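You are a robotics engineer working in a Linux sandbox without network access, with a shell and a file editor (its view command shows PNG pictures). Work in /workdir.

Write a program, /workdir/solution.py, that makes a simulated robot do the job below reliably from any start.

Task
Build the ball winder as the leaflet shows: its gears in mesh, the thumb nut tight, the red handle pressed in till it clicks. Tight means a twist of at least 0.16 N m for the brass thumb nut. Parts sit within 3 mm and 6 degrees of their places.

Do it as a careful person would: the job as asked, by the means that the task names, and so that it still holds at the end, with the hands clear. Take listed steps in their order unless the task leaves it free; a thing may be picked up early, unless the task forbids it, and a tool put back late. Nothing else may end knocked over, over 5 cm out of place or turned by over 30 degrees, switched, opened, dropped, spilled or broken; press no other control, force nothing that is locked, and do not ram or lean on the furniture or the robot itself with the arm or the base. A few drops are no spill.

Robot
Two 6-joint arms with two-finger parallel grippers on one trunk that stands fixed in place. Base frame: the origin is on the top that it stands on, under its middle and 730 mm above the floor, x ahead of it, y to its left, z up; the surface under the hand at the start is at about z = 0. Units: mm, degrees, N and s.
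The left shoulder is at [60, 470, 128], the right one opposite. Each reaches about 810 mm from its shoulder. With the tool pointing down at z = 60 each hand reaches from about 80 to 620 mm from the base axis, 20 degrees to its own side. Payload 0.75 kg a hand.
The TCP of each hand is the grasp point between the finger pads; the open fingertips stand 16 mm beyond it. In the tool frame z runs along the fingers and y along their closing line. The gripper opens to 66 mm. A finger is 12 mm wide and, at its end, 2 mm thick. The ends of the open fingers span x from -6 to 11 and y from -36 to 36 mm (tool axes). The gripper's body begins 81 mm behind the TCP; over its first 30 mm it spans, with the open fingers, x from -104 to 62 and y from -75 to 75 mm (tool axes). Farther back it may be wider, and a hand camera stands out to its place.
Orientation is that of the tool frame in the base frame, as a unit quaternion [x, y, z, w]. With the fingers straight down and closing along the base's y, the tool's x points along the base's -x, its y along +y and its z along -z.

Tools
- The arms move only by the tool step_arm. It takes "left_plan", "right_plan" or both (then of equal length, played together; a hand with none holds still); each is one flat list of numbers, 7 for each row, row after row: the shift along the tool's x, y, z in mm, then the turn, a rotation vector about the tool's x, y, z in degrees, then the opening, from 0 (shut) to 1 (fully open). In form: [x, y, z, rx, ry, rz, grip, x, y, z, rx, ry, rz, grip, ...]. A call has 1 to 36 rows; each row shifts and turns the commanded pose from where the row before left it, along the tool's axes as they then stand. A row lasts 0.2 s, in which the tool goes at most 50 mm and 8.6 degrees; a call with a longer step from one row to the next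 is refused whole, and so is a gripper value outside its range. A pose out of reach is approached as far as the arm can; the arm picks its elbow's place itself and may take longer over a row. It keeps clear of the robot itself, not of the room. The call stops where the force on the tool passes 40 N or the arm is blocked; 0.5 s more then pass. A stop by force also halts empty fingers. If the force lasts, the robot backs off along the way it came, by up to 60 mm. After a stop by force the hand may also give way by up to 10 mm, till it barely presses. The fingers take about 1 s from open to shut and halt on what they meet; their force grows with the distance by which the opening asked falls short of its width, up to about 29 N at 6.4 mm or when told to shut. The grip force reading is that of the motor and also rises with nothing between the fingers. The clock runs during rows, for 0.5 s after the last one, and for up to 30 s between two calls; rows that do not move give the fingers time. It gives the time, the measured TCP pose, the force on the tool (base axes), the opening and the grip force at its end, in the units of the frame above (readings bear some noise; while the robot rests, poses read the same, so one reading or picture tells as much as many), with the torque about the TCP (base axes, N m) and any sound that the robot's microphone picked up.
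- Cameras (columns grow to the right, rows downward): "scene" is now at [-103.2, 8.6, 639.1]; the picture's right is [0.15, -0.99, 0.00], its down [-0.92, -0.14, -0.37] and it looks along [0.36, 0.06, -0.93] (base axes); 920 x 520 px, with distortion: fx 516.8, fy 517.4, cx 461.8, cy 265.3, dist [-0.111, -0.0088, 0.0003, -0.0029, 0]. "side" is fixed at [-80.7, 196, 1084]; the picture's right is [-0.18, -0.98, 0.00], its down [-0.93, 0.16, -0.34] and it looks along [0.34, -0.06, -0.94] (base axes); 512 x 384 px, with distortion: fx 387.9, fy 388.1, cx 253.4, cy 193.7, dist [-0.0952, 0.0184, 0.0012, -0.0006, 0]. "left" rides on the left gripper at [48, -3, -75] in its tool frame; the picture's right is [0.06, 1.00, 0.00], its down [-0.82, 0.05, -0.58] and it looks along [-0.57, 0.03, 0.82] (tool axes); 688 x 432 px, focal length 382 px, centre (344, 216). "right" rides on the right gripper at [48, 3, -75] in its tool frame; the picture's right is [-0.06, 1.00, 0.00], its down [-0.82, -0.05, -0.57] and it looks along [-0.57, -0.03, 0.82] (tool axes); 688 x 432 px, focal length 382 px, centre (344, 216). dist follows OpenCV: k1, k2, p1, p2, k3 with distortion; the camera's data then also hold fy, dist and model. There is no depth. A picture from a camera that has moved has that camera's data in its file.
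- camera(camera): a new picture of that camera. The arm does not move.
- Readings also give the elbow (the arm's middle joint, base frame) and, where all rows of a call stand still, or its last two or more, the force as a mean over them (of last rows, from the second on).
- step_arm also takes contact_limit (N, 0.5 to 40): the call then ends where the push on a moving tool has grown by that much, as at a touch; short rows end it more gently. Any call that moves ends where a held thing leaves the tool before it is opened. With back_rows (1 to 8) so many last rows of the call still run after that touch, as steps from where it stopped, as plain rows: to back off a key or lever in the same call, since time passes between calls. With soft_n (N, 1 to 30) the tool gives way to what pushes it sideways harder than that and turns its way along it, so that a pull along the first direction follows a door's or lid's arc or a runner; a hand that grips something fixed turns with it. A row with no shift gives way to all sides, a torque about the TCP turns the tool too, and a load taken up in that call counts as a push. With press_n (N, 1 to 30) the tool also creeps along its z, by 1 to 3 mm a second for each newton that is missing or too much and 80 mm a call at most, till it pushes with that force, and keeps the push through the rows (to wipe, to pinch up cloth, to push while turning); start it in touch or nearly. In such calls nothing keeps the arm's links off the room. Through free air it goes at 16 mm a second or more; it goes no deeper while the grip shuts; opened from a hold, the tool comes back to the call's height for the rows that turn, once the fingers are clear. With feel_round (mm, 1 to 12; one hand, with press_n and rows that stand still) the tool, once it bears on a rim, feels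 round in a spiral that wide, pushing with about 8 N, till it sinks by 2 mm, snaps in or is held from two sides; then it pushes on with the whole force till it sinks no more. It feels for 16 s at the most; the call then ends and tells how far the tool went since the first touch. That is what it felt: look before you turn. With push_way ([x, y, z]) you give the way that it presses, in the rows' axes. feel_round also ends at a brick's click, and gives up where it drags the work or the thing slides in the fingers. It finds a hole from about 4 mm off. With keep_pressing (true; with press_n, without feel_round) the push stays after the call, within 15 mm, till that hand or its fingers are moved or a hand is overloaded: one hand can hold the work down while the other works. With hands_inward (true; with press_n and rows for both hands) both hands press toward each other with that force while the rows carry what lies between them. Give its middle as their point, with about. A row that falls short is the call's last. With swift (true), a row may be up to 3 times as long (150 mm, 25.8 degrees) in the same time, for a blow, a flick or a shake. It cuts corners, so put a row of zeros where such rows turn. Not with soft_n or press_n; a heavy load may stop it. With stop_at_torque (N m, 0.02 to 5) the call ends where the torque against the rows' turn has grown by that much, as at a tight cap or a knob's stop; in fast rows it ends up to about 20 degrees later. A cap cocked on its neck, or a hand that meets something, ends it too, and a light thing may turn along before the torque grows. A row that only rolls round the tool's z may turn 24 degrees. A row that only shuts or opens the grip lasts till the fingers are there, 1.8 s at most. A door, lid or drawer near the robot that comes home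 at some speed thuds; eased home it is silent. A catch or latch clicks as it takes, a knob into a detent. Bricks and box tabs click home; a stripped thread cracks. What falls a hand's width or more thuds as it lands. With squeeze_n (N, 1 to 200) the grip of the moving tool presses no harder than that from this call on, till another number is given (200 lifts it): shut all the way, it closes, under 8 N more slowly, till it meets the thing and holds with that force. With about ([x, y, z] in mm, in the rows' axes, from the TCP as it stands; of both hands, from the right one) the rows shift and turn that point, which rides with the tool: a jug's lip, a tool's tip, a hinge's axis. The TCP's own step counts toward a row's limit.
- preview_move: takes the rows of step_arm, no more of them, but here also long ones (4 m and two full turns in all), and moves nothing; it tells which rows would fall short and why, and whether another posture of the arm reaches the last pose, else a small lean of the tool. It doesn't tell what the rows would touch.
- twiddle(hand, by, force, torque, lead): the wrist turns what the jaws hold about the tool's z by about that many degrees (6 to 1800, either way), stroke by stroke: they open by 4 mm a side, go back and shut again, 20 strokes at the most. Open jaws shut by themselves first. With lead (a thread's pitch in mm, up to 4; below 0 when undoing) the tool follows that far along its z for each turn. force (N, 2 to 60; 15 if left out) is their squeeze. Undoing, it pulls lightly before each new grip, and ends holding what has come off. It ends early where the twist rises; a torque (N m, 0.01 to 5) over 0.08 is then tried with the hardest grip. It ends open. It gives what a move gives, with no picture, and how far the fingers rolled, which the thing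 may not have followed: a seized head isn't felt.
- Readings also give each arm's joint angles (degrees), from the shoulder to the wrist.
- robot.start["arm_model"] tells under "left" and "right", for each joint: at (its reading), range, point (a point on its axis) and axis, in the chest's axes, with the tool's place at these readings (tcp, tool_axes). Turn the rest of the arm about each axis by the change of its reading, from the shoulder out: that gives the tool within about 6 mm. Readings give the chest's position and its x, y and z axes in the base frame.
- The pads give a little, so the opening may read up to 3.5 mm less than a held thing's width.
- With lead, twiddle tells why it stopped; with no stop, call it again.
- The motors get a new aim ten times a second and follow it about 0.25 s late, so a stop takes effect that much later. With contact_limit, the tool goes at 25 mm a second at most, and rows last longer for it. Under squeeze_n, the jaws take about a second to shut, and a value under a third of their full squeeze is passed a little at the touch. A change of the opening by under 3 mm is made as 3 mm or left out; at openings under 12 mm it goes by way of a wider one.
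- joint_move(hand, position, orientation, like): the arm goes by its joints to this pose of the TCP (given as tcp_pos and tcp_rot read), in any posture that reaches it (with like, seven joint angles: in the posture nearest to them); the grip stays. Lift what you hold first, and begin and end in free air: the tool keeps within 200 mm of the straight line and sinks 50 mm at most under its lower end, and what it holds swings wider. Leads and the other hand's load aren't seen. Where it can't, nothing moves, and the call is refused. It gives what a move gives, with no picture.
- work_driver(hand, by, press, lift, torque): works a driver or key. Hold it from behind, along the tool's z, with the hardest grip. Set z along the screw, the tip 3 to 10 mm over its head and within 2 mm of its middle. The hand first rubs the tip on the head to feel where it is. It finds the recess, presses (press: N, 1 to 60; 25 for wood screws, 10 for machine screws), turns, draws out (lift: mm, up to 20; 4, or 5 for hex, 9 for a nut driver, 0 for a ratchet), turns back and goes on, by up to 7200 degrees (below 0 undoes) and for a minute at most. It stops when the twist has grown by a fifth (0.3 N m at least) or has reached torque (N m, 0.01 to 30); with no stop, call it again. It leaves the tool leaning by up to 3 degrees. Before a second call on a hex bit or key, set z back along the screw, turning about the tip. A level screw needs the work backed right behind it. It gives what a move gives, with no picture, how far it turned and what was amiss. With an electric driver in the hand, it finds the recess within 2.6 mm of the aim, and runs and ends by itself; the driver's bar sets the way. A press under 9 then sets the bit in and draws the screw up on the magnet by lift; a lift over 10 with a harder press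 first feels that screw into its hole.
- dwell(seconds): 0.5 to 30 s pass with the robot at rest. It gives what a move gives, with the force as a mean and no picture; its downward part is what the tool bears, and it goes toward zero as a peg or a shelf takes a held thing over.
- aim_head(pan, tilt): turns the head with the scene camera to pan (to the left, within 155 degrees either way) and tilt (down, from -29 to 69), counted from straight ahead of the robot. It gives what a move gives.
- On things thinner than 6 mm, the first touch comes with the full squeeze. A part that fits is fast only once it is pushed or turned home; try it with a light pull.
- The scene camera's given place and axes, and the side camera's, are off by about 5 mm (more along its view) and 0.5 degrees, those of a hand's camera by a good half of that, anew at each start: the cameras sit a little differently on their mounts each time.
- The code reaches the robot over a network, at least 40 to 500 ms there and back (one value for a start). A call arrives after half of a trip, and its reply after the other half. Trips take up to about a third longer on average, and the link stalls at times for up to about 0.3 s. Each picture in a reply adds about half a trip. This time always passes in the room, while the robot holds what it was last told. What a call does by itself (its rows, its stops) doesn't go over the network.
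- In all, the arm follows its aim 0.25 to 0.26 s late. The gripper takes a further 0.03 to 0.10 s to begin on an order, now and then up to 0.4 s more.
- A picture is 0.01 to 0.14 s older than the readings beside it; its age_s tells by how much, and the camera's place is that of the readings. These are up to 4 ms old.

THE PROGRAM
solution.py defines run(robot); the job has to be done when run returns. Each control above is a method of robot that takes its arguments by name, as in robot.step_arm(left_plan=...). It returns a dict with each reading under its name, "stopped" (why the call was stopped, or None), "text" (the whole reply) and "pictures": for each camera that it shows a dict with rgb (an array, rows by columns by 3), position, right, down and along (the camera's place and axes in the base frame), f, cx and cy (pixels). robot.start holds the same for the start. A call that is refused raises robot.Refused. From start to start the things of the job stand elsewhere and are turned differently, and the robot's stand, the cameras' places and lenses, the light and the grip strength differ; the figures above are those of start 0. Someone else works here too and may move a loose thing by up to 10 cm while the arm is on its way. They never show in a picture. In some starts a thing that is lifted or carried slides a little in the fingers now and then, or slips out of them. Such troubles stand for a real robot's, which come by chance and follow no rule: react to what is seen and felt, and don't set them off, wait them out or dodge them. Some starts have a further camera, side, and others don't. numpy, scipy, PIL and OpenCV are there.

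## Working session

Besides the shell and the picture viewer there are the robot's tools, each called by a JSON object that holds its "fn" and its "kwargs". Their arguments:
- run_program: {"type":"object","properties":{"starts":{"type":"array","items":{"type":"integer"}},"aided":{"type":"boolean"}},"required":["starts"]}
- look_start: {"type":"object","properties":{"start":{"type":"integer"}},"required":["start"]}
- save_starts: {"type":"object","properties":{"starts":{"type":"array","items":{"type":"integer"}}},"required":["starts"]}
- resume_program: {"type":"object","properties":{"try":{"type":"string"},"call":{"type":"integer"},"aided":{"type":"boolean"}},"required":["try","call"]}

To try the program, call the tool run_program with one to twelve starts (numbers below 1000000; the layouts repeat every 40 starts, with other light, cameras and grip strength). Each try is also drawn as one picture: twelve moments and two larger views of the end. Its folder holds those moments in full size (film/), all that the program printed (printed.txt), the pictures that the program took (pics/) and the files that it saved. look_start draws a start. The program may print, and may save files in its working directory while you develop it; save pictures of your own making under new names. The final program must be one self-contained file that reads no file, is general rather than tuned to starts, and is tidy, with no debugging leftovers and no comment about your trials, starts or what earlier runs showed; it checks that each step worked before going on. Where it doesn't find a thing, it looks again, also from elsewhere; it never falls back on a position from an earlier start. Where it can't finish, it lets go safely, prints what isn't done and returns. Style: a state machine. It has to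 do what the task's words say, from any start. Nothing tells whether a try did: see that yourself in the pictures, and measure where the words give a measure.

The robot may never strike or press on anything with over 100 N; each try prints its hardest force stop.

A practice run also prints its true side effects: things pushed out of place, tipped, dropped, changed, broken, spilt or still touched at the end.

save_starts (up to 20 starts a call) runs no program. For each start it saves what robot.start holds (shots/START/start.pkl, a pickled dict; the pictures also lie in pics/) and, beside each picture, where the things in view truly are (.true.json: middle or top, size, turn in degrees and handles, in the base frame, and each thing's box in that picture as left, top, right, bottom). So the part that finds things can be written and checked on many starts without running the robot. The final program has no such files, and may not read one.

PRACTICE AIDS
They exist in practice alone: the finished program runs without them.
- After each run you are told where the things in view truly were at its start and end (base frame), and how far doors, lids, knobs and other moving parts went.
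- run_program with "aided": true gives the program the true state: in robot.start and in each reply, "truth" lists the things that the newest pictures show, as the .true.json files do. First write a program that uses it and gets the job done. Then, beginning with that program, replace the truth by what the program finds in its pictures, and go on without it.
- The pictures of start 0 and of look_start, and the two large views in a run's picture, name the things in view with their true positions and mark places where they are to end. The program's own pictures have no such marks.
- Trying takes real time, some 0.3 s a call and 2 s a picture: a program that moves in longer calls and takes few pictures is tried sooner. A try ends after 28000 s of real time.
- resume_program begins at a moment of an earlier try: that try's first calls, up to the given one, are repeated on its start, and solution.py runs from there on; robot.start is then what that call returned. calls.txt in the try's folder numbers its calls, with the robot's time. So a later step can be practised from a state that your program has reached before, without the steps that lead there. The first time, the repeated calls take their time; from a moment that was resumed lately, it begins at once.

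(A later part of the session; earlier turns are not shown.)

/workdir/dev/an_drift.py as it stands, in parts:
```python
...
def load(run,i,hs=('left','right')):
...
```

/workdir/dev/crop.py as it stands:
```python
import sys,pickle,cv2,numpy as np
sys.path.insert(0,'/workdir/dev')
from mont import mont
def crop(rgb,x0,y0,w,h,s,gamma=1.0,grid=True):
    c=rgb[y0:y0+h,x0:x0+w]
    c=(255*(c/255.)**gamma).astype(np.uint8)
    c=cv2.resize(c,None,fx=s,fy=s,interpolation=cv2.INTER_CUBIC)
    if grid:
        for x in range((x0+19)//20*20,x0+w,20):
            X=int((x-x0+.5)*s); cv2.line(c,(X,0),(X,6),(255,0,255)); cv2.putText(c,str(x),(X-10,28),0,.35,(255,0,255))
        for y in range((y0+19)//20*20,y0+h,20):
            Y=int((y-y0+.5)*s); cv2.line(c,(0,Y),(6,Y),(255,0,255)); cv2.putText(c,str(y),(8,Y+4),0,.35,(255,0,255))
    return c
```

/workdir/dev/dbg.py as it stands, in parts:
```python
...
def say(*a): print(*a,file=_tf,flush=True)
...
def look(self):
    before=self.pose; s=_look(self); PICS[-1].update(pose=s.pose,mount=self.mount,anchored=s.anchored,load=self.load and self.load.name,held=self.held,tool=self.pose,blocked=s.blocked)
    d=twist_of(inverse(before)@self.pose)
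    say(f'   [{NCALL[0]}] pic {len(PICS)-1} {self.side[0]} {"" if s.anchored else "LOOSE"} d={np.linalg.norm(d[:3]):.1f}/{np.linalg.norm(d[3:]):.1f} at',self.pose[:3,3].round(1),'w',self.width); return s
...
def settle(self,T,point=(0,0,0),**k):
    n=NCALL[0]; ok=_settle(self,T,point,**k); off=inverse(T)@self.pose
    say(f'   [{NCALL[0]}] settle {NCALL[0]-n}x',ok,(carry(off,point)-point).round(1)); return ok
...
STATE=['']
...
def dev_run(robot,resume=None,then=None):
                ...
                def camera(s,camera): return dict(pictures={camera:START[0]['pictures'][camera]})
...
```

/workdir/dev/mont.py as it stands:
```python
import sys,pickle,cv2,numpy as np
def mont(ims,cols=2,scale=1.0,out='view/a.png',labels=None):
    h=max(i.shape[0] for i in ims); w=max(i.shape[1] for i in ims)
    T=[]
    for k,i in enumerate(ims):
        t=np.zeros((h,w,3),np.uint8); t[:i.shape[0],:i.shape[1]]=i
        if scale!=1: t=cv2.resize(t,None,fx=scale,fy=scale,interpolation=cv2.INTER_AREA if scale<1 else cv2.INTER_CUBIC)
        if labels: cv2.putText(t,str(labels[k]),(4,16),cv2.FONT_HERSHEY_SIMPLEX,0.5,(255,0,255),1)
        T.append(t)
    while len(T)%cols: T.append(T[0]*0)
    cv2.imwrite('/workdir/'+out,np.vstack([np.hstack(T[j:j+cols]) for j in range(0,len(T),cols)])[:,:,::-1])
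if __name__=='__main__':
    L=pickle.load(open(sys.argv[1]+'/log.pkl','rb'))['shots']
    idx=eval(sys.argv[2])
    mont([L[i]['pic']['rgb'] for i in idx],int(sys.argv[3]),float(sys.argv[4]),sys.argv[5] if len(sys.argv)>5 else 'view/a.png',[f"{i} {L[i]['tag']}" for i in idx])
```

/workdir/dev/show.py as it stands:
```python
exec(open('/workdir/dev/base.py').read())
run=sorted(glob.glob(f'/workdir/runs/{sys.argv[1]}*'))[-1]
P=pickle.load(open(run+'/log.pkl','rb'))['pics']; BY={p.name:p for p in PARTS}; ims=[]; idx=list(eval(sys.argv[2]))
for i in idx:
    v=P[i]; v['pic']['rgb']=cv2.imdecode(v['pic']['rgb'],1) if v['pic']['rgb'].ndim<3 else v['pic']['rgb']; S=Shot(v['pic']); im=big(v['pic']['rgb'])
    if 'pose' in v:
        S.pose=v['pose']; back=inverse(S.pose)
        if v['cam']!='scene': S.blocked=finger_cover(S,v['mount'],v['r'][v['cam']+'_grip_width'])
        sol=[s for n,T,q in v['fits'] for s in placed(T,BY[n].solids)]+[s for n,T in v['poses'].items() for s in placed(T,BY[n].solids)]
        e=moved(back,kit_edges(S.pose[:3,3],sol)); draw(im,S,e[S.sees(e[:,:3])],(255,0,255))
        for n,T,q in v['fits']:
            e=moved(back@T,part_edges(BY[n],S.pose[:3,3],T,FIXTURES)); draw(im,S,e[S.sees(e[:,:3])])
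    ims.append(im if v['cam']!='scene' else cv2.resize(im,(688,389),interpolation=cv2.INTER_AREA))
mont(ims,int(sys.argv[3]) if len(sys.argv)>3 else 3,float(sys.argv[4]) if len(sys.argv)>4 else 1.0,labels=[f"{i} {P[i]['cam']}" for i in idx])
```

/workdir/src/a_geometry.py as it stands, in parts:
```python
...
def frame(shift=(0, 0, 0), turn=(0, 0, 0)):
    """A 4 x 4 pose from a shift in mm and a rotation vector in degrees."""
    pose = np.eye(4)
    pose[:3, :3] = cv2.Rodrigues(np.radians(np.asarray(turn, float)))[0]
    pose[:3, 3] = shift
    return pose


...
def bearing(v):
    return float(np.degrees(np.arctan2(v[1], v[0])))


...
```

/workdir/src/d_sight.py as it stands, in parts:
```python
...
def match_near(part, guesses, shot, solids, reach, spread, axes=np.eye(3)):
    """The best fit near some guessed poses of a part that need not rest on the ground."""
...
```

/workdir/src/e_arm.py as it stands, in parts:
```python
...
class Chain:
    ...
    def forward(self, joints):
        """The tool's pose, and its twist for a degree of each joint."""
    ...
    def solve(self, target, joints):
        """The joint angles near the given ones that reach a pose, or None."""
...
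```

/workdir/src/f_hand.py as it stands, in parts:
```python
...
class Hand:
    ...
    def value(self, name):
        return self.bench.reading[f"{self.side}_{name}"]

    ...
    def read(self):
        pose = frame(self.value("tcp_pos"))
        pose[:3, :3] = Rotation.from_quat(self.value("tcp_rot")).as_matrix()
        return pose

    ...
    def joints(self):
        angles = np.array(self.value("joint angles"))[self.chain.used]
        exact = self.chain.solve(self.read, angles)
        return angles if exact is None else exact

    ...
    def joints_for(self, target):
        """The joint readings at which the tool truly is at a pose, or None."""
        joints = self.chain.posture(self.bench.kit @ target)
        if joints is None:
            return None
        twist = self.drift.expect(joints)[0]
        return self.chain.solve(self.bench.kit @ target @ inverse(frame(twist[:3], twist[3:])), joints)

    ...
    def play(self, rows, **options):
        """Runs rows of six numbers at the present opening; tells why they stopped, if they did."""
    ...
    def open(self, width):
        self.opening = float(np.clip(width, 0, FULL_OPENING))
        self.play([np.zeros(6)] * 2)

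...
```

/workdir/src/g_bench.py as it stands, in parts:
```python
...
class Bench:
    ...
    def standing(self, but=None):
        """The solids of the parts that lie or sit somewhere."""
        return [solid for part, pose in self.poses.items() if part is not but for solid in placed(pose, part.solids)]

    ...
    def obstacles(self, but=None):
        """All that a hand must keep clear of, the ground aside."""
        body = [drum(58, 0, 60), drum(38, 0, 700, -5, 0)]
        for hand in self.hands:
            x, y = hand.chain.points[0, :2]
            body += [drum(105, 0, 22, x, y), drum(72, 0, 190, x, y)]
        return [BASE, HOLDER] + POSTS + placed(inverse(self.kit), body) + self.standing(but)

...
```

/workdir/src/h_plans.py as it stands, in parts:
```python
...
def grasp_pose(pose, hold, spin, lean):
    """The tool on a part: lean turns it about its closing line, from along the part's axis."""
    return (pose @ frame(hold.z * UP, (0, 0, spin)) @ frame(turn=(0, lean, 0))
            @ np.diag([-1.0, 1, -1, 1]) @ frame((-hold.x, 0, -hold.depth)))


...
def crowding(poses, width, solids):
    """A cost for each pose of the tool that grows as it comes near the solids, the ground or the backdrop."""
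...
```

```bash
cd /workdir; cat > solution.py <<'E'
exec(open('/workdir/dev/base.py').read()); exec(open('/workdir/dev/dbg.py').read())
def run(robot): dev_run(robot)
E
```

```text
(no output)
```

{"fn": "run_program", "kwargs": {"starts": [0]}}

```text
start 0: the program ran to its end; ended at 341 s after 128 calls; force stops 0; side effects: none; picture: runs/009_start0/film.png
truly, at the start (base frame, mm): small gear middle [258.0, -145.0, 20.0], turned 78.0 degrees; yarn spindle middle [124.0, 282.0, 67.0], turned 71.0 degrees; crank wheel middle [150.0, -205.0, 24.0], turned -90.0 degrees; yarn guide middle [250.0, 270.0, 63.0], turned -90.0 degrees; brass thumb nut middle [234.0, -64.0, 16.0], turned -77.0 degrees; crank handle middle [203.0, 212.0, 17.0], turned 112.0 degrees; ball winder leaflet middle [460.0, 300.0, 133.0], turned -90.0 degrees; red jumper middle [466.0, -107.0, 24.0], its own corners (two of the hem, then the upper outer ends) [[479.0, -11.0, 5.0], [554.0, -193.0, 3.0], [491.0, -150.0, 8.0], [411.0, -112.0, 3.0]], the middle of its top edge [532.0, -83.0, 1.0], 20% lying open
truly, at the end (base frame, mm): small gear middle [145.0, 27.0, 50.0], turned 93.0 degrees; yarn spindle middle [145.0, 70.0, 96.0], turned 70.0 degrees; crank wheel middle [145.0, -50.0, 54.0], turned -37.0 degrees; yarn guide middle [250.0, 270.0, 63.0], turned -90.0 degrees; brass thumb nut middle [145.0, -50.0, 81.0], turned -78.0 degrees; crank handle middle [203.0, 212.0, 17.0], turned 112.0 degrees; ball winder base middle [145.0, 25.0, 49.0], turned -90.0 degrees; winder project board middle [190.0, 20.0, 14.0], turned -90.0 degrees; ball winder leaflet middle [460.0, 300.0, 133.0], turned -90.0 degrees; red jumper middle [466.0, -107.0, 24.0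], its own corners (two of the hem, then the upper outer ends) [[479.0, -11.0, 5.0], [554.0, -193.0, 3.0], [491.0, -150.0, 8.0], [411.0, -112.0, 3.0]], the middle of its top edge [532.0, -83.0, 1.0], 20% lying open
release: the right arm cannot reach there
```

```bash
cd /workdir; cut -c1-260 runs/009_start0/trace.txt
```

```text
== clear_view [2] t=0.0 real=1 small gear 
== survey [6] t=8.2 real=8 small gear 
   [7] pic 3 overview True
      find_part small gear q0.76 [ 113.4 -170.1    8.8] tilt 0.0 yaw 0.7
      find_part spindle q0.67 [-20.4 257.5   8.8] tilt 0.0 yaw 0.1
      find_part crank wheel q0.80 [   5.2 -230.2    8.8] tilt 0.0 yaw 6.0
      find_part thumb nut q0.90 [ 89.2 -89.1   8.9] tilt 0.0 yaw 0.0
      find_part handle q0.91 [ 86.  207.8  13.8] tilt 84.9 yaw -48.0
      find_cran crank wheel q1.51 [   5.2 -230.2    8.8] tilt 0.0 yaw -90.0
== choose [7] t=8.2 real=13 small gear 
   [10] pic 5 r  d=5.1/4.7 at [ -5.8 -70.8 162.6] w 66.0
   [12] pic 6 r  d=1.4/1.2 at [ -1.3 -29.2 163.7] w 66.0
   [14] pic 7 r  d=1.9/0.3 at [  2.5   1.8 163.6] w 66.0
== approach [14] t=30.1 real=29 small gear right
   [16] pic 8 r  d=0.9/0.1 at [ 113.  -169.1   94.9] w 42.1
      match_nea small gear q0.87 [ 113.  -169.8    8.7] tilt 0.2 yaw 0.7
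   [17] settle 0x True [-1.1 -1.2 -2.4]
   [18] pic 9 r  d=0.2/0.0 at [ 115.6 -167.9   63. ] w 42.1
      match_nea small gear q0.75 [ 113.  -169.7    8.6] tilt 0.3 yaw 0.7
== take [18] t=37.3 real=35 small gear right
   [20] settle 0x True [ 0.   0.6 -0.5]
   [23] pic 10 r  d=0.1/0.0 at [ 110.7 -168.2   66.9] w 19.8
      match_nea small gear q0.70 [ 110.4 -168.8   35.6] tilt 0.2 yaw 2.5
== route [23] t=43.2 real=45 small gear right
== align [23] t=43.2 real=45 small gear right
   [25] pic 11 r  d=0.4/0.1 at [  1.6   3.9 106.5] w 19.8
      match_nea small gear q0.69 [ 1.3  2.8 75.3] tilt 0.7 yaw 20.4
   [27] pic 12 r  d=0.2/0.0 at [ 0.4  3.  96.6] w 19.8
      match_nea small gear q0.65 [ 0.6  2.  65.2] tilt 0.3 yaw 19.8
   [33] settle 6x False [ 1.1 -0.4  2.6]
== enter [33] t=56.1 real=63 small gear right
   [34] glide to [-0.   2.7 53.5] miss [ 0.4 -0.   3.9] [ 0.3 -0.2 -0.1] F [1.1, 2.5, 4.2]
   [35] glide to [-0.   2.7 54.4] miss [ 0.  -0.1  1.6] [-0.  -0.1  0.2] F [-2.0, -16.6, -1.6]
   [36] pic 13 r  d=0.1/0.1 at [-0.2  3.4 87.3] w 19.8
      match_nea small gear q0.66 [-0.   2.4 56.1] tilt 0.2 yaw 20.4
== lower [36] t=59.1 real=69 small gear right
   [37] glide to [-0.   2.7 38.2] miss [-0.2  0.   0.5] [ 0.2 -0.  -0.1] F [0.4, 3.8, 4.4]
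   [38] glide to [-0.   2.7 37.2] miss [-0.5  0.1  0.6] [-0.4 -0.2 -0.1] F [-1.3, -9.1, 4.0]
   [39] pic 14 r  d=0.3/0.0 at [-0.5  3.7 68.9] w 19.8
      match_nea small gear q0.60 [-0.1  2.8 37.5] tilt 0.7 yaw 19.8
== release [39] t=62.0 real=77 small gear right
== verify [41] t=65.6 real=83 small gear right
   [42] pic 15 r  d=0.0/0.0 at [ -1.1   3.7 109.5] w 41.6
      match_nea small gear q0.72 [-0.2  2.8 38.1] tilt 0.6 yaw 23.2
== choose [42] t=65.6 real=84 spindle right
   [46] pic 17 l  d=11.8/3.0 at [ -3.5  83.4 162.1] w 66.0
   [48] pic 18 l  d=1.0/2.7 at [  0.2  31.5 162.5] w 66.0
   [51] pic 19 l  d=2.3/0.8 at [  0.3  -1.4 167.4] w 66.0
== approach [51] t=92.8 real=105 spindle left
   [53] pic 20 l  d=1.3/0.1 at [-23.7 254.4 173.8] w 60.0
      match_nea spindle q0.81 [-20.8 256.4   9.6] tilt 0.2 yaw 0.0
   [54] settle 0x True [0.4 1.  0.2]
   [55] pic 21 l  d=0.3/0.1 at [-19.4 255.5 139.1] w 60.0
      match_nea spindle q0.77 [-20.8 256.2   9.5] tilt 0.2 yaw 0.0
== take [55] t=101.0 real=112 spindle left
   [57] settle 0x True [ 0.1  0.7 -0.6]
   [60] pic 22 l  d=0.1/0.0 at [-20.2 255.3 144.7] w 36.8
      match_nea spindle q0.75 [-22.  258.6  36.7] tilt 0.8 yaw -0.1
== route [60] t=107.1 real=119 spindle left
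== align [60] t=107.1 real=119 spindle left
   [62] pic 23 l  d=0.3/0.1 at [  0.8  42.3 213.8] w 36.8
      match_nea spindle q0.74 [  0.4  45.3 105.4] tilt 0.4 yaw -0.1
   [64] pic 24 l  d=0.1/0.1 at [  1.4  41.9 204.4] w 36.8
      match_nea spindle q0.72 [ 0.4 44.4 96.1] tilt 0.3 yaw 0.2
   [64] settle 0x True [-0.7  0.3 -2.6]
== enter [64] t=113.0 real=126 spindle left
   [65] glide to [ 0.  45.  83.5] miss [0.1 0.4 0.2] [-0.  -0.2  0.3] F [2.8, -15.0, 2.9]
   [66] pic 25 l  d=0.1/0.1 at [  0.3  43.  192. ] w 36.8
      match_nea spindle q0.73 [ 0.1 45.3 83.5] tilt 0.2 yaw 0.2
== lower [66] t=115.3 real=130 spindle left
   [67] glide to [ 0.  45.  38.2] miss [ 0.5 -2.  11.9] [-1.2 -0.2  0.1] F [-0.5, -5.2, 23.2]
   [68] glide to [ 0.  45.  49.1] miss [ 0.3 -1.6  1.1] [-0.7  0.1 -0. ] F [-4.2, 14.1, 11.2]
   [69] glide to [ 0.  45.  49.2] miss [-0.2 -1.2  1.3] [-0.4 -0.  -0.3] F [-2.9, 11.8, 12.2]
   [70] glide to [ 0.  45.  49.4] miss [ 0.2 -0.3  1.1] [0.1 0.  0.5] F [-3.2, 6.5, 13.8]
   [71] glide to [ 0.  45.  49.5] miss [ 0.4 -0.2  0.6] [-0.1 -0.2 -0.7] F [-0.7, -6.8, 24.2]
   [72] glide to [ 0.  45.  49.1] miss [ 0.3  2.3 -9.7] [1.  0.2 0.9] F [-1.8, -4.9, 12.4]
   [73] glide to [ 0.  45.  37.2] miss [0.1 1.1 2. ] [ 0.   0.  -0.7] F [1.7, -14.2, 10.5]
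   [74] pic 26 l  d=0.1/0.2 at [  0.7  43.9 147.7] w 36.8
      match_nea spindle q0.62 [-0.2 45.  39.8] tilt 0.4 yaw -0.5
== release [74] t=126.0 real=153 spindle left
== verify [76] t=129.5 real=156 spindle left
   [77] pic 27 l  d=0.1/0.0 at [  1.   44.2 183. ] w 59.8
      match_nea spindle q0.70 [-0.  44.7 40. ] tilt 0.2 yaw -0.5
== choose [77] t=129.5 real=157 crank wheel left
   [80] pic 28 r  d=0.4/0.1 at [ -0.4 -65.9 119. ] w 41.6
      match_nea small gear q0.64 [-0.2  2.8 38.4] tilt 0.4 yaw 15.9
== approach [80] t=139.7 real=164 crank wheel right
   [82] pic 29 r  d=0.7/0.3 at [   2.6 -227.3   94.8] w 47.6
      match_nea crank wheel q0.72 [   5.2 -229.7    9.1] tilt 0.2 yaw -89.9
      find_cran crank wheel q1.74 [   5.2 -229.7    9.1] tilt 0.2 yaw -113.9
   [83] settle 0x True [-0.  -0.6 -2.1]
   [84] pic 30 r  d=0.3/0.1 at [   5.3 -227.1   64.1] w 47.6
      match_nea crank wheel q0.74 [   5.2 -229.8    9.6] tilt 0.2 yaw -113.9
      find_cran crank wheel q0.67 [   5.2 -229.8    9.6] tilt 0.2 yaw 126.1
== take [84] t=144.6 real=169 crank wheel right
   [88] settle 2x True [0.9 0.1 1.1]
   [91] pic 31 r  d=0.4/0.0 at [   4.1 -227.9   67.3] w 26.9
      match_nea crank wheel q0.71 [   4.1 -228.7   37.5] tilt 0.6 yaw 126.2
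== route [91] t=154.2 real=178 crank wheel right
== align [91] t=154.2 real=178 crank wheel right
   [93] pic 32 r LOOSE d=0.0/0.0 at [  0.8 -75.5 131.4] w 26.9
      match_nea crank wheel q0.71 [  1.6 -76.3 101.1] tilt 0.9 yaw 179.1
   [95] pic 33 r LOOSE d=0.0/0.0 at [ -1.6 -73.8 118.3] w 26.9
      match_nea crank wheel q0.63 [ -1.  -74.4  88. ] tilt 0.3 yaw 178.7
   [96] settle 1x True [-0.6  0.1  0. ]
== enter [96] t=162.1 real=189 crank wheel right
   [97] glide to [  0.  -74.6  76. ] miss [-0.5 -0.8  0.5] [ 0.1 -0.3 -0. ] F [0.5, 1.3, 3.6]
   [98] pic 34 r LOOSE d=0.0/0.0 at [ -1.2 -74.9 106.8] w 26.9
      match_nea crank wheel q0.63 [ -0.5 -75.5  76.6] tilt 0.4 yaw 178.8
== lower [98] t=163.9 real=191 crank wheel right
   [99] glide to [  0.  -74.6  38.2] miss [ 0.  -0.4  1.6] [ 0.3  0.1 -0.1] F [0.1, 2.8, 4.7]
   [100] glide to [  0.  -74.6  37.2] miss [-0.1 -0.4  2.6] [-0.1 -0.1 -0.1] F [-1.7, -11.7, 2.5]
   [101] pic 35 r LOOSE d=0.0/0.0 at [ -0.7 -74.5  70. ] w 26.9
      match_nea crank wheel q0.57 [ -0.2 -74.9  40. ] tilt 0.3 yaw 178.8
== release [101] t=167.6 real=197 crank wheel right
== verify [103] t=171.1 real=202 crank wheel right
   [104] pic 36 r  d=0.4/0.1 at [ -1.6 -74.2 108.7] w 48.1
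      match_nea crank wheel q0.74 [ -0.1 -75.   39.5] tilt 0.1 yaw 179.3
== choose [104] t=171.1 real=203 thumb nut right
== approach [104] t=171.1 real=203 thumb nut right
   [106] pic 37 r  d=0.1/0.1 at [ 88.4 -89.1  88.7] w 48.1
      match_nea thumb nut q0.78 [ 89.  -89.    9.1] tilt 0.0 yaw 0.0
   [107] settle 0x True [-0.4 -0.1  0.5]
   [108] pic 38 r  d=0.2/0.1 at [ 89.6 -89.   50.5] w 48.1
      match_nea thumb nut q0.80 [ 88.4 -88.9  10. ] tilt 0.0 yaw -0.0
== take [108] t=180.3 real=210 thumb nut right
   [111] settle 1x True [-0.  -0.3 -0.5]
   [114] pic 39 r  d=0.1/0.0 at [ 87.9 -89.5  55.9] w 26.0
      match_nea thumb nut q0.68 [ 89.7 -89.4  35.7] tilt 0.9 yaw 0.0
== route [114] t=187.5 real=216 thumb nut right
== align [114] t=187.5 real=216 thumb nut right
   [116] pic 40 r  d=0.1/0.1 at [ -0.9 -76.1 121.2] w 26.0
      match_nea thumb nut q0.66 [ -0.1 -74.9 101.4] tilt 0.0 yaw 60.2
   [118] pic 41 r  d=0.2/0.0 at [ -0.9 -75.5 109.3] w 26.0
      match_nea thumb nut q0.86 [ -0.3 -74.2  89.6] tilt 0.6 yaw 59.8
   [123] settle 5x True [ 0.4 -0.3 -0.6]
== enter [123] t=200.0 real=231 thumb nut right
   [124] glide to [  0.  -74.6  76. ] miss [-0.2 -0.6  0.7] [-0.3 -0.4 -0.1] F [1.5, 3.5, 9.5]
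   [125] pic 42 r  d=0.0/0.0 at [ -0.9 -76.3  96.5] w 26.0
      match_nea thumb nut q0.89 [ -0.2 -75.2  76.9] tilt 1.3 yaw 60.0
== screw [125] t=201.7 real=234 thumb nut right
   [126 t=264.3] twiddle {'hand': 'right', 'by': 1800, 'torque': 0.25, 'lead': 1.0} None fingers rolled: 440.0 / strokes: 7
   [127 t=338.9] twiddle {'hand': 'right', 'by': 1800, 'torque': 0.25, 'lead': 1.0} None fingers rolled: 361.0 / strokes: 4
== release [127] t=338.9 real=378 thumb nut right
   SETBACK the right arm cannot reach there
```

View /workdir/runs/009_start0/film.png

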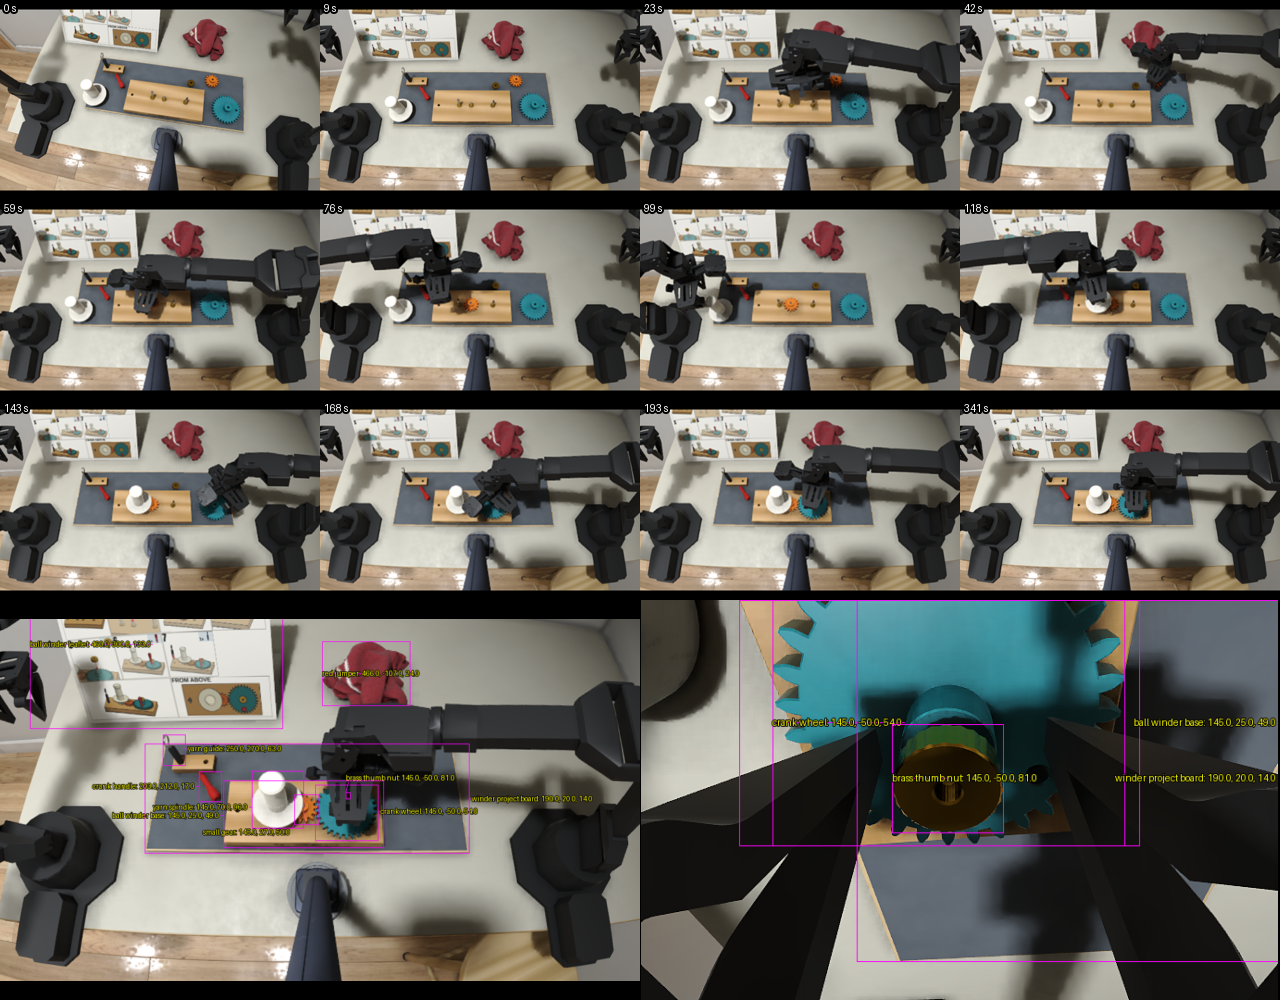

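```bash
cd /workdir; python3 - <<'E'
import pickle
L=pickle.load(open('runs/009_start0/log.pkl','rb'))['log']
for n,k,r,c in L[-4:]:
    print(c,n,r['stopped'],[ (a,b) for a,b in r.items() if a not in('text',) and not a.startswith(('left','chest','head'))])
print(L[-2][2]['text'][-400:])
E
python3 dev/show.py 009 "[26,29,30,35,36,42]" 3 0.8
```

```text
124 step_arm None [('stopped', None), ('t', 201.7), ('right_tcp_pos', [143.9, -48.4, 95.3]), ('right_tcp_rot', [-0.577, 0.816, -0.021, 0.005]), ('right_force', [1.5, 3.5, 9.5]), ('right_torque', [-0.26, 0.26, 0.0]), ('right_grip_width', 26.0), ('right_gripper_force', 28.8), ('right_joint angles', [79.7, 18.4, 0.0, 90.9, -2.2, 72.1, 9.9]), ('right_elbow', [86.9, -321.0, 394.1]), ("right joints allow a turn about the tool's z of", [160.0, -180.0])]
126 twiddle None [('stopped', None), ('t', 264.3), ('right_tcp_pos', [145.0, -47.0, 98.5]), ('right_tcp_rot', [0.569, 0.822, -0.005, 0.021]), ('right_force', [0.9, 7.4, 1.9]), ('right_mean force', [1.18, 6.79, 2.23]), ('right_torque', [-0.29, 0.15, -0.01]), ('right_grip_width', 61.2), ('right_gripper_force', 0.0), ('right_joint angles', [79.5, 18.6, 0.0, 89.9, -2.0, 73.0, 149.4]), ('right_elbow', [87.9, -320.2, 393.2]), ('fingers rolled', 440.0), ('strokes', 7)]
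127 twiddle None [('stopped', None), ('t', 338.9), ('right_tcp_pos', [147.0, -45.1, 85.9]), ('right_tcp_rot', [0.743, 0.669, -0.008, 0.021]), ('right_force', [-1.3, 0.2, 1.2]), ('right_mean force', [-0.72, -0.13, 1.2]), ('right_torque', [0.13, 0.07, -0.03]), ('right_grip_width', 65.5), ('right_gripper_force', 0.1), ('right_joint angles', [79.0, 20.2, 0.0, 89.9, -1.3, 72.0, 175.4]), ('right_elbow', [90.9, -313.1, 389.0]), ('fingers rolled', 361.0), ('strokes', 4)]
128 step_arm None [('stopped', None), ('t', 340.4), ('right_tcp_pos', [148.2, -45.8, 86.0]), ('right_tcp_rot', [0.743, 0.669, -0.009, 0.021]), ('right_force', [-1.5, -3.2, 0.9]), ('right_mean force', [-1.24, -2.9, 0.65]), ('right_torque', [0.25, -0.1, 0.05]), ('right_grip_width', 46.7), ('right_gripper_force', 0.0), ('right_joint angles', [78.8, 20.2, 0.0, 89.9, -1.3, 72.1, 175.2]), ('right_elbow', [90.9, -313.1, 389.0]), ("right joints allow a turn about the tool's z of", [0.0, -350.0])]
rce: [-1.3, 0.2, 1.2]
right_mean force: [-0.72, -0.13, 1.2]
right_torque: [0.13, 0.07, -0.03]
right_grip_width: 65.5
right_gripper_force: 0.1
right_joint angles: [79.0, 20.2, 0.0, 89.9, -1.3, 72.0, 175.4]
right_elbow: [90.9, -313.1, 389.0]
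chest position: [-0.1, -0.0, 128.0]
chest axes: [[1.0, 0.0, 0.0], [0.0, 1.0, 0.0], [0.0, 0.0, 1.0]]
head pan, tilt: [0.1, 66.9]
fingers rolled: 361.0
strokes: 4
```

View /workdir/view/a.png

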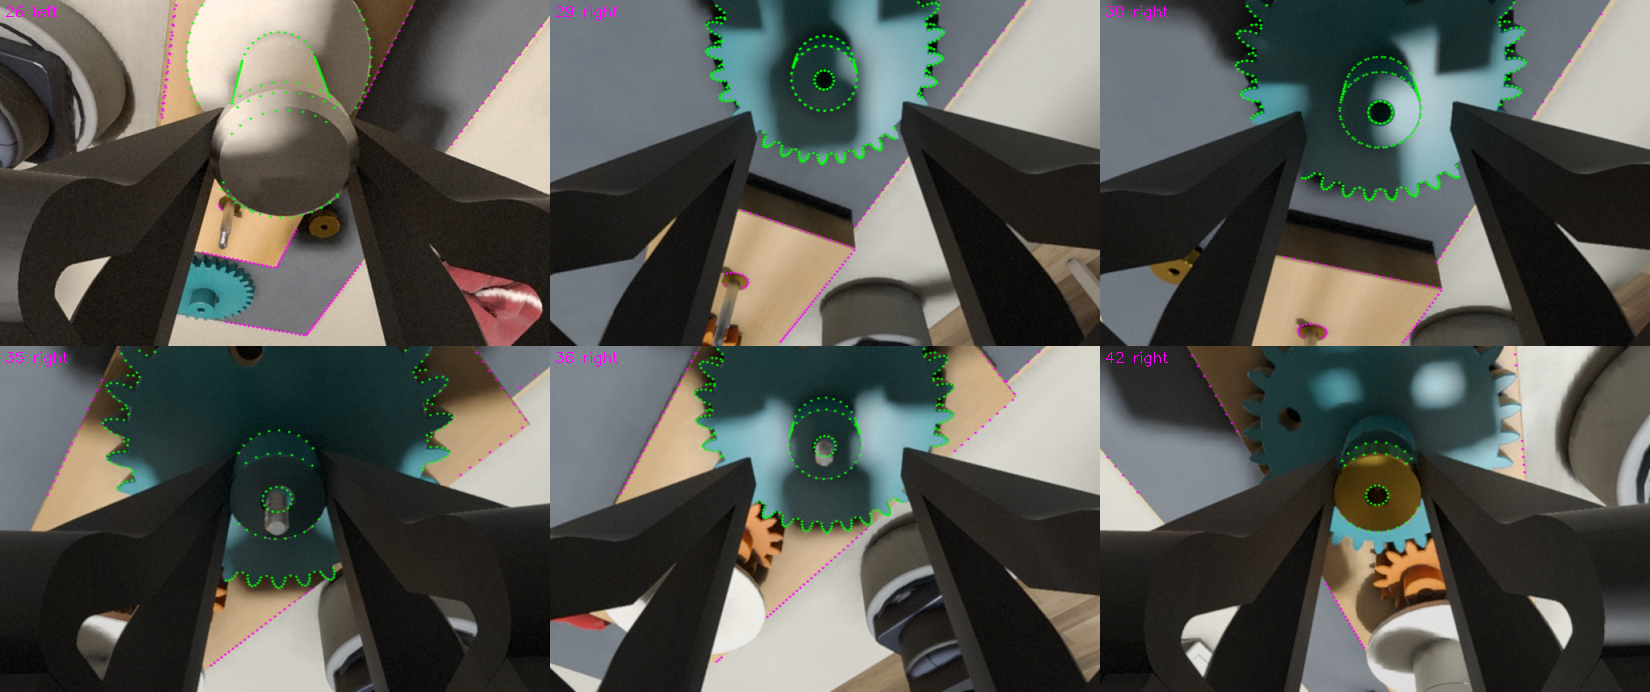

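```bash
cd /workdir; cat > solution.py <<'E'
exec(open('/workdir/dev/base.py').read()); exec(open('/workdir/dev/dbg.py').read())
def exp(job):
    h=job.hand; b=job.bench; STATE[0]=''
    def nut(): 
        r=b.robot.camera(camera='right'); NCALL[0]+=1
        say('   truth',[x for x in r['truth'] if 'nut' in x['name']])
    nut()
    for sp in range(0,360,30):
        T=grasp_pose(frame((0,WHEEL_Y,75)),TOP_HOLDS[NUT],sp,0); j=h.joints_for(T)
        say(sp,j,crowding([T],40,b.obstacles())[0])
    def roll(by,step=20,**k):
        n=int(abs(by)/step)+1; s=h.play([np.array([0,0,0,0,0,by/n])]*n,**k)
        if not s: h.aim=h.aim+np.r_[0,0,0,0,0,by*np.sign(-h.chain.axes[0,2])*-1*-1*-1*-1] if False else h.chain.solve(h.chain.forward(h.aim)[0]@frame(turn=(0,0,by/2)),h.aim); h.aim=h.aim if s else h.chain.solve(h.chain.forward(h.aim)[0]@frame(turn=(0,0,by/2)),h.aim)
        say('   roll',by,s,'j6',h.joints[5].round(1),'tcp',h.pose[:3,3].round(1),'F',h.value('force'),'T',h.value('torque')); return s
    h.load=None; pose=h.pose@h.held
    for stroke in range(18):
        s=roll(160-h.joints[5],stop_at_torque=0.12)
        if s: break
        h.open(38); roll(-40-h.joints[5]); S=h.look()
        pose=frame((0,WHEEL_Y,pose[2,3])); seen=match_near(NUT,[pose],S,FIXTURES+b.standing(),4,(.5,.5,3,1,1,1)); pose=seen.pose
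        T=grasp_pose(frame((0,WHEEL_Y,pose[2,3])),TOP_HOLDS[NUT],bearing(-h.pose[:3,0]),0); h.settle(T,across=.9,along=2,tries=3)
        h.open(0)
        if stroke%4==0: nut()
    nut(); h.play([np.zeros(6)]*3); say('T',h.value('torque'))
    for k in range(2):
        roll(12,step=1,stop_at_torque=0.25); nut(); h.play([np.zeros(6)]*3); say('T',h.value('torque'))
    h.open(38); nut()
def run(robot): dev_run(robot,('009',125,'screw'),exp)
E
```

```text
(no output)
```

{"fn": "resume_program", "kwargs": {"try": "009_start0", "call": 125, "aided": true}}

```text
start 0: the program ran to its end; ended at 337 s after 84 calls; force stops 0; side effects: none; picture: runs/010_start0/film.png
truly, at the start (base frame, mm): small gear middle [258.0, -145.0, 20.0], turned 78.0 degrees; yarn spindle middle [124.0, 282.0, 67.0], turned 71.0 degrees; crank wheel middle [150.0, -205.0, 24.0], turned -90.0 degrees; yarn guide middle [250.0, 270.0, 63.0], turned -90.0 degrees; brass thumb nut middle [234.0, -64.0, 16.0], turned -77.0 degrees; crank handle middle [203.0, 212.0, 17.0], turned 112.0 degrees; ball winder leaflet middle [460.0, 300.0, 133.0], turned -90.0 degrees; red jumper middle [466.0, -107.0, 24.0], its own corners (two of the hem, then the upper outer ends) [[479.0, -11.0, 5.0], [554.0, -193.0, 3.0], [491.0, -150.0, 8.0], [411.0, -112.0, 3.0]], the middle of its top edge [532.0, -83.0, 1.0], 20% lying open
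truly, at the end (base frame, mm): small gear middle [145.0, 27.0, 50.0], turned 93.0 degrees; yarn spindle middle [145.0, 70.0, 96.0], turned 70.0 degrees; crank wheel middle [144.0, -50.0, 54.0], turned -37.0 degrees; yarn guide middle [250.0, 270.0, 63.0], turned -90.0 degrees; brass thumb nut middle [145.0, -50.0, 77.0], turned -9.0 degrees; crank handle middle [203.0, 212.0, 17.0], turned 112.0 degrees; ball winder base middle [145.0, 25.0, 49.0], turned -90.0 degrees; winder project board middle [190.0, 20.0, 14.0], turned -90.0 degrees; ball winder leaflet middle [460.0, 300.0, 133.0], turned -90.0 degrees; red jumper middle [466.0, -107.0, 24.0], its own corners (two of the hem, then the upper outer ends) [[479.0, -11.0, 5.0], [554.0, -193.0, 3.0], [491.0, -150.0, 8.0], [411.0, -112.0, 3.0]], the middle of its top edge [532.0, -83.0, 1.0], 20% lying open
```

```bash
cd /workdir; grep -v "pic \|roll -" runs/010_start0/trace.txt | cut -c1-230
```

```text
   truth [{'name': 'brass thumb nut', 'centre': [145.0, -50.0, 83.0], 'size': [27.0, 27.0, 14.0], 'yaw': -17.0, 'tilt': 0, 'foot_top_z': [76.0, 90.0]}]
0 [79.07 17.55 92.35 -0.82 69.77 83.89] 0.0
30 [79.09 17.61 92.29 -0.93 69.73 53.91] 0.0
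60 [79.16 17.62 92.32 -1.06 69.61 23.93] 0.0
90 [79.16 17.65 92.32 -1.08 69.61 -6.03] 0.0
120 [ 79.15  17.66  92.24  -0.98  69.72 -35.92] 0.0
150 [ 79.17  17.6   92.28  -0.91  69.72 -65.88] 22.47861043018288
180 [ 79.17  17.51  92.36  -0.82  69.68 -95.9 ] 21.405805594583253
210 [  79.16   17.46   92.42   -0.74   69.7  -125.95] 0.0
240 [  79.14   17.43   92.46   -0.69   69.72 -156.01] 0.0
270 None 0.0
300 [ 79.09  17.45  92.47  -0.69  69.79 143.9 ] 0.0
330 [ 79.07  17.49  92.42  -0.75  69.8  113.89] 0.0
   roll 150.05844789358312 None j6 159.5 tcp [  0.1 -72.6  94.6] F [2.4, 2.9, 3.5] T [-0.11, 0.25, 0.05]
      match_nea thumb nut q0.67 [ -0.3 -75.2  76.5] tilt 0.7 yaw 0.0
   [131] settle 1x True [ 0.2  0.9 -0. ]
   truth [{'name': 'brass thumb nut', 'centre': [145.0, -50.0, 82.0], 'size': [27.0, 27.0, 14.0], 'yaw': -168.0, 'tilt': 0, 'foot_top_z': [75.0, 89.0]}]
   roll 201.21231127774797 None j6 159.6 tcp [  0.8 -74.2  96.3] F [2.8, 9.6, -0.7] T [-0.27, 0.19, 0.0]
      match_nea thumb nut q0.63 [ -0.6 -75.3  75.4] tilt 0.5 yaw -0.0
   [137] settle 0x True [ 0.5 -0.  -1.4]
   roll 199.94609745257068 None j6 159.2 tcp [ -0.3 -74.4  96. ] F [0.4, 0.8, -4.5] T [-0.02, 0.06, 0.07]
      match_nea thumb nut q0.59 [ -1.4 -75.8  75.1] tilt 0.9 yaw -0.0
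   [145] settle 3x False [1.4 2.1 1.6]
   roll 199.15247366991787 None j6 159.3 tcp [ -0.7 -73.1  92.2] F [-1.0, -0.6, 0.6] T [-0.18, 0.19, 0.06]
      match_nea thumb nut q0.70 [ -1.2 -75.7  74.9] tilt 0.8 yaw 0.0
   [153] settle 3x True [ 0.   0.5 -1.4]
   roll 199.20162548890914 None j6 159.0 tcp [  0.4 -75.7  95.9] F [-0.5, -6.1, -0.4] T [-0.07, 0.14, 0.04]
      match_nea thumb nut q0.64 [ -0.8 -75.5  74.6] tilt 0.8 yaw 0.0
   [159] settle 1x True [ 0.3 -0.4 -1.1]
   truth [{'name': 'brass thumb nut', 'centre': [144.0, -50.0, 80.0], 'size': [27.0, 27.0, 14.0], 'yaw': 112.0, 'tilt': 0, 'foot_top_z': [73.0, 87.0]}]
   roll 199.8364520164349 None j6 159.3 tcp [  0.6 -75.2  94.2] F [-0.3, -5.2, 6.5] T [0.07, -0.05, 0.06]
      match_nea thumb nut q0.64 [ -0.7 -75.3  73.7] tilt 0.8 yaw -0.0
   [165] settle 0x True [ 0.6 -0.4 -0.3]
   roll 199.70080166004522 None j6 158.9 tcp [  0.4 -74.6  92.8] F [-2.3, -6.7, 2.9] T [0.27, -0.15, 0.06]
      match_nea thumb nut q0.63 [ -0.8 -75.   72.8] tilt 0.7 yaw 0.0
   [170] settle 0x True [ 0.6 -0.1  0. ]
   roll 199.2540204286655 None j6 159.0 tcp [  0.3 -73.9  91.9] F [-0.5, -4.0, 1.7] T [0.01, 0.0, -0.01]
      match_nea thumb nut q0.56 [ -1.  -74.8  72.1] tilt 0.8 yaw 0.0
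   [178] settle 3x False [1.1 0.2 1.6]
   roll 199.81032817924748 None j6 159.7 tcp [  0.2 -73.3  89.4] F [0.7, 7.2, 7.0] T [-0.21, 0.23, 0.02]
      match_nea thumb nut q0.59 [ -0.8 -74.8  71.5] tilt 1.1 yaw 0.0
   [186] settle 3x False [-0.1  1.6  0.1]
   truth [{'name': 'brass thumb nut', 'centre': [145.0, -50.0, 78.0], 'size': [27.0, 27.0, 14.0], 'yaw': 30.0, 'tilt': 0, 'foot_top_z': [71.0, 85.0]}]
   roll 200.34081827619286 None j6 159.2 tcp [  0.4 -74.   90.7] F [-0.3, -5.6, -0.2] T [0.04, 0.03, 0.04]
      match_nea thumb nut q0.56 [ -0.8 -75.3  71.5] tilt 0.3 yaw 0.0
   [192] settle 0x True [-0.4 -0.3  0.5]
   roll 199.43750762447004 None j6 158.6 tcp [  0.5 -74.3  90. ] F [-2.8, -8.4, 0.7] T [-0.31, -0.01, 0.19]
      match_nea thumb nut q0.61 [ -0.2 -75.4  71.6] tilt 0.2 yaw 0.0
   [197] settle 0x True [-0.3 -0.3  1.1]
   [199 t=322.6] step_arm {'stop_at_torque': 0.12} stopped in row 3 (right hand): the torque grew by the amount asked; the commanded pose is now the measured one stopped in row 3 (right hand): the torque grew by the amount asked; 
   roll 199.10355965667296 stopped in row 3 (right hand): the torque grew by the amount asked; the commanded pose is now the measured one j6 -31.1 tcp [ -0.9 -74.6  90.5] F [0.3, 0.4, 5.2] T [0.19, 0.0, -0.07]
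   truth [{'name': 'brass thumb nut', 'centre': [145.0, -50.0, 77.0], 'size': [27.0, 27.0, 14.0], 'yaw': 11.0, 'tilt': 0, 'foot_top_z': [70.0, 84.0]}]
T [0.01, 0.08, -0.11]
   roll 12 None j6 -22.3 tcp [ -0.9 -74.5  90.6] F [0.7, 1.2, 0.0] T [-0.26, -0.03, 0.24]
   truth [{'name': 'brass thumb nut', 'centre': [145.0, -50.0, 77.0], 'size': [27.0, 27.0, 14.0], 'yaw': 1.0, 'tilt': 0, 'foot_top_z': [70.0, 84.0]}]
T [-0.31, -0.03, 0.22]
   roll 12 None j6 -10.5 tcp [ -0.8 -74.6  90.7] F [-0.1, -3.4, 0.2] T [0.35, 0.01, 0.27]
   truth [{'name': 'brass thumb nut', 'centre': [145.0, -50.0, 77.0], 'size': [27.0, 27.0, 14.0], 'yaw': -10.0, 'tilt': 0, 'foot_top_z': [70.0, 84.0]}]
T [0.32, -0.03, 0.29]
   truth [{'name': 'brass thumb nut', 'centre': [145.0, -50.0, 77.0], 'size': [27.0, 27.0, 14.0], 'yaw': -9.0, 'tilt': 0, 'foot_top_z': [70.0, 84.0]}]
```

```bash
cd /workdir; tail -4 runs/010_start0/calls.txt; cat > solution.py <<'E'
def run(robot):
    r=robot.step_arm(right_plan=[0,0,0,0,0,0,0]*2)
    for k in range(14):
        r=robot.step_arm(right_plan=[0,0,0,0,0,3,0]*4+[0,0,0,0,0,0,0]*2)
        t=[x for x in robot.camera(camera='right')['truth'] if 'nut' in x['name']][0]
        print(k,r['right_joint angles'][-1],r['right_torque'][2],t['yaw'],t['centre'][2],r['stopped'],[l for l in r['text'].split('\n') if not l.startswith(('t:','left','right','chest','head','truth'))])
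E
```

```text
206 334.5 s camera
207 335.8 s step_arm
208 337.1 s step_arm
209 337.3 s camera
```

{"fn": "resume_program", "kwargs": {"try": "010_start0", "call": 209, "aided": true}}

```text
start 0: the program crashed; ended at 365 s after 25 calls; force stops 0; side effects: bw nut is still touched; picture: runs/011_start0/film.png
truly, at the start (base frame, mm): small gear middle [258.0, -145.0, 20.0], turned 78.0 degrees; yarn spindle middle [124.0, 282.0, 67.0], turned 71.0 degrees; crank wheel middle [150.0, -205.0, 24.0], turned -90.0 degrees; yarn guide middle [250.0, 270.0, 63.0], turned -90.0 degrees; brass thumb nut middle [234.0, -64.0, 16.0], turned -77.0 degrees; crank handle middle [203.0, 212.0, 17.0], turned 112.0 degrees; ball winder leaflet middle [460.0, 300.0, 133.0], turned -90.0 degrees; red jumper middle [466.0, -107.0, 24.0], its own corners (two of the hem, then the upper outer ends) [[479.0, -11.0, 5.0], [554.0, -193.0, 3.0], [491.0, -150.0, 8.0], [411.0, -112.0, 3.0]], the middle of its top edge [532.0, -83.0, 1.0], 20% lying open
truly, at the end (base frame, mm): small gear middle [147.0, 28.0, 50.0], turned 94.0 degrees; yarn spindle middle [147.0, 71.0, 96.0], turned 70.0 degrees; crank wheel middle [147.0, -49.0, 54.0], turned -37.0 degrees; yarn guide middle [250.0, 271.0, 63.0], turned -90.0 degrees; crank handle middle [203.0, 212.0, 17.0], turned 112.0 degrees; ball winder base middle [147.0, 26.0, 49.0], turned -90.0 degrees; winder project board middle [190.0, 21.0, 14.0], turned -90.0 degrees; ball winder leaflet middle [460.0, 300.0, 133.0], turned -90.0 degrees; red jumper middle [466.0, -107.0, 24.0], its own corners (two of the hem, then the upper outer ends) [[479.0, -11.0, 5.0], [554.0, -193.0, 3.0], [491.0, -150.0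, 8.0], [411.0, -112.0, 3.0]], the middle of its top edge [532.0, -83.0, 1.0], 20% lying open
0 0.7 0.57 -17.0 77.0 None []
1 13.8 0.19 -17.0 77.0 None []
2 26.2 0.17 -17.0 77.0 None []
3 37.3 0.41 -18.0 77.0 None []
4 49.8 0.29 -18.0 77.0 None []
5 62.4 0.13 -17.0 77.0 None []
6 74.5 0.05 -17.0 77.0 None []
7 86.8 -0.01 -17.0 77.0 stopped in row 6 (right hand): the held thing left the tool; the commanded pose is now the measured one ['stopped in row 6 (right hand): the held thing left the tool; the commanded pose is now the measured one']
8 98.3 0.03 -17.0 77.0 None []
9 110.7 -0.02 -17.0 77.0 None []
10 122.8 -0.05 -17.0 77.0 None []
Traceback (most recent call last):
  File "solution.py", line 5, in run
    t=[x for x in robot.camera(camera='right')['truth'] if 'nut' in x['name']][0]
      ~~~~~~~~~~~~~~~~~~~~~~~~~~~~~~~~~~~~~~~~~~~~~~~~~~~~~~~~~~~~~~~~~~~~~~~~^^^
IndexError: list index out of range
```

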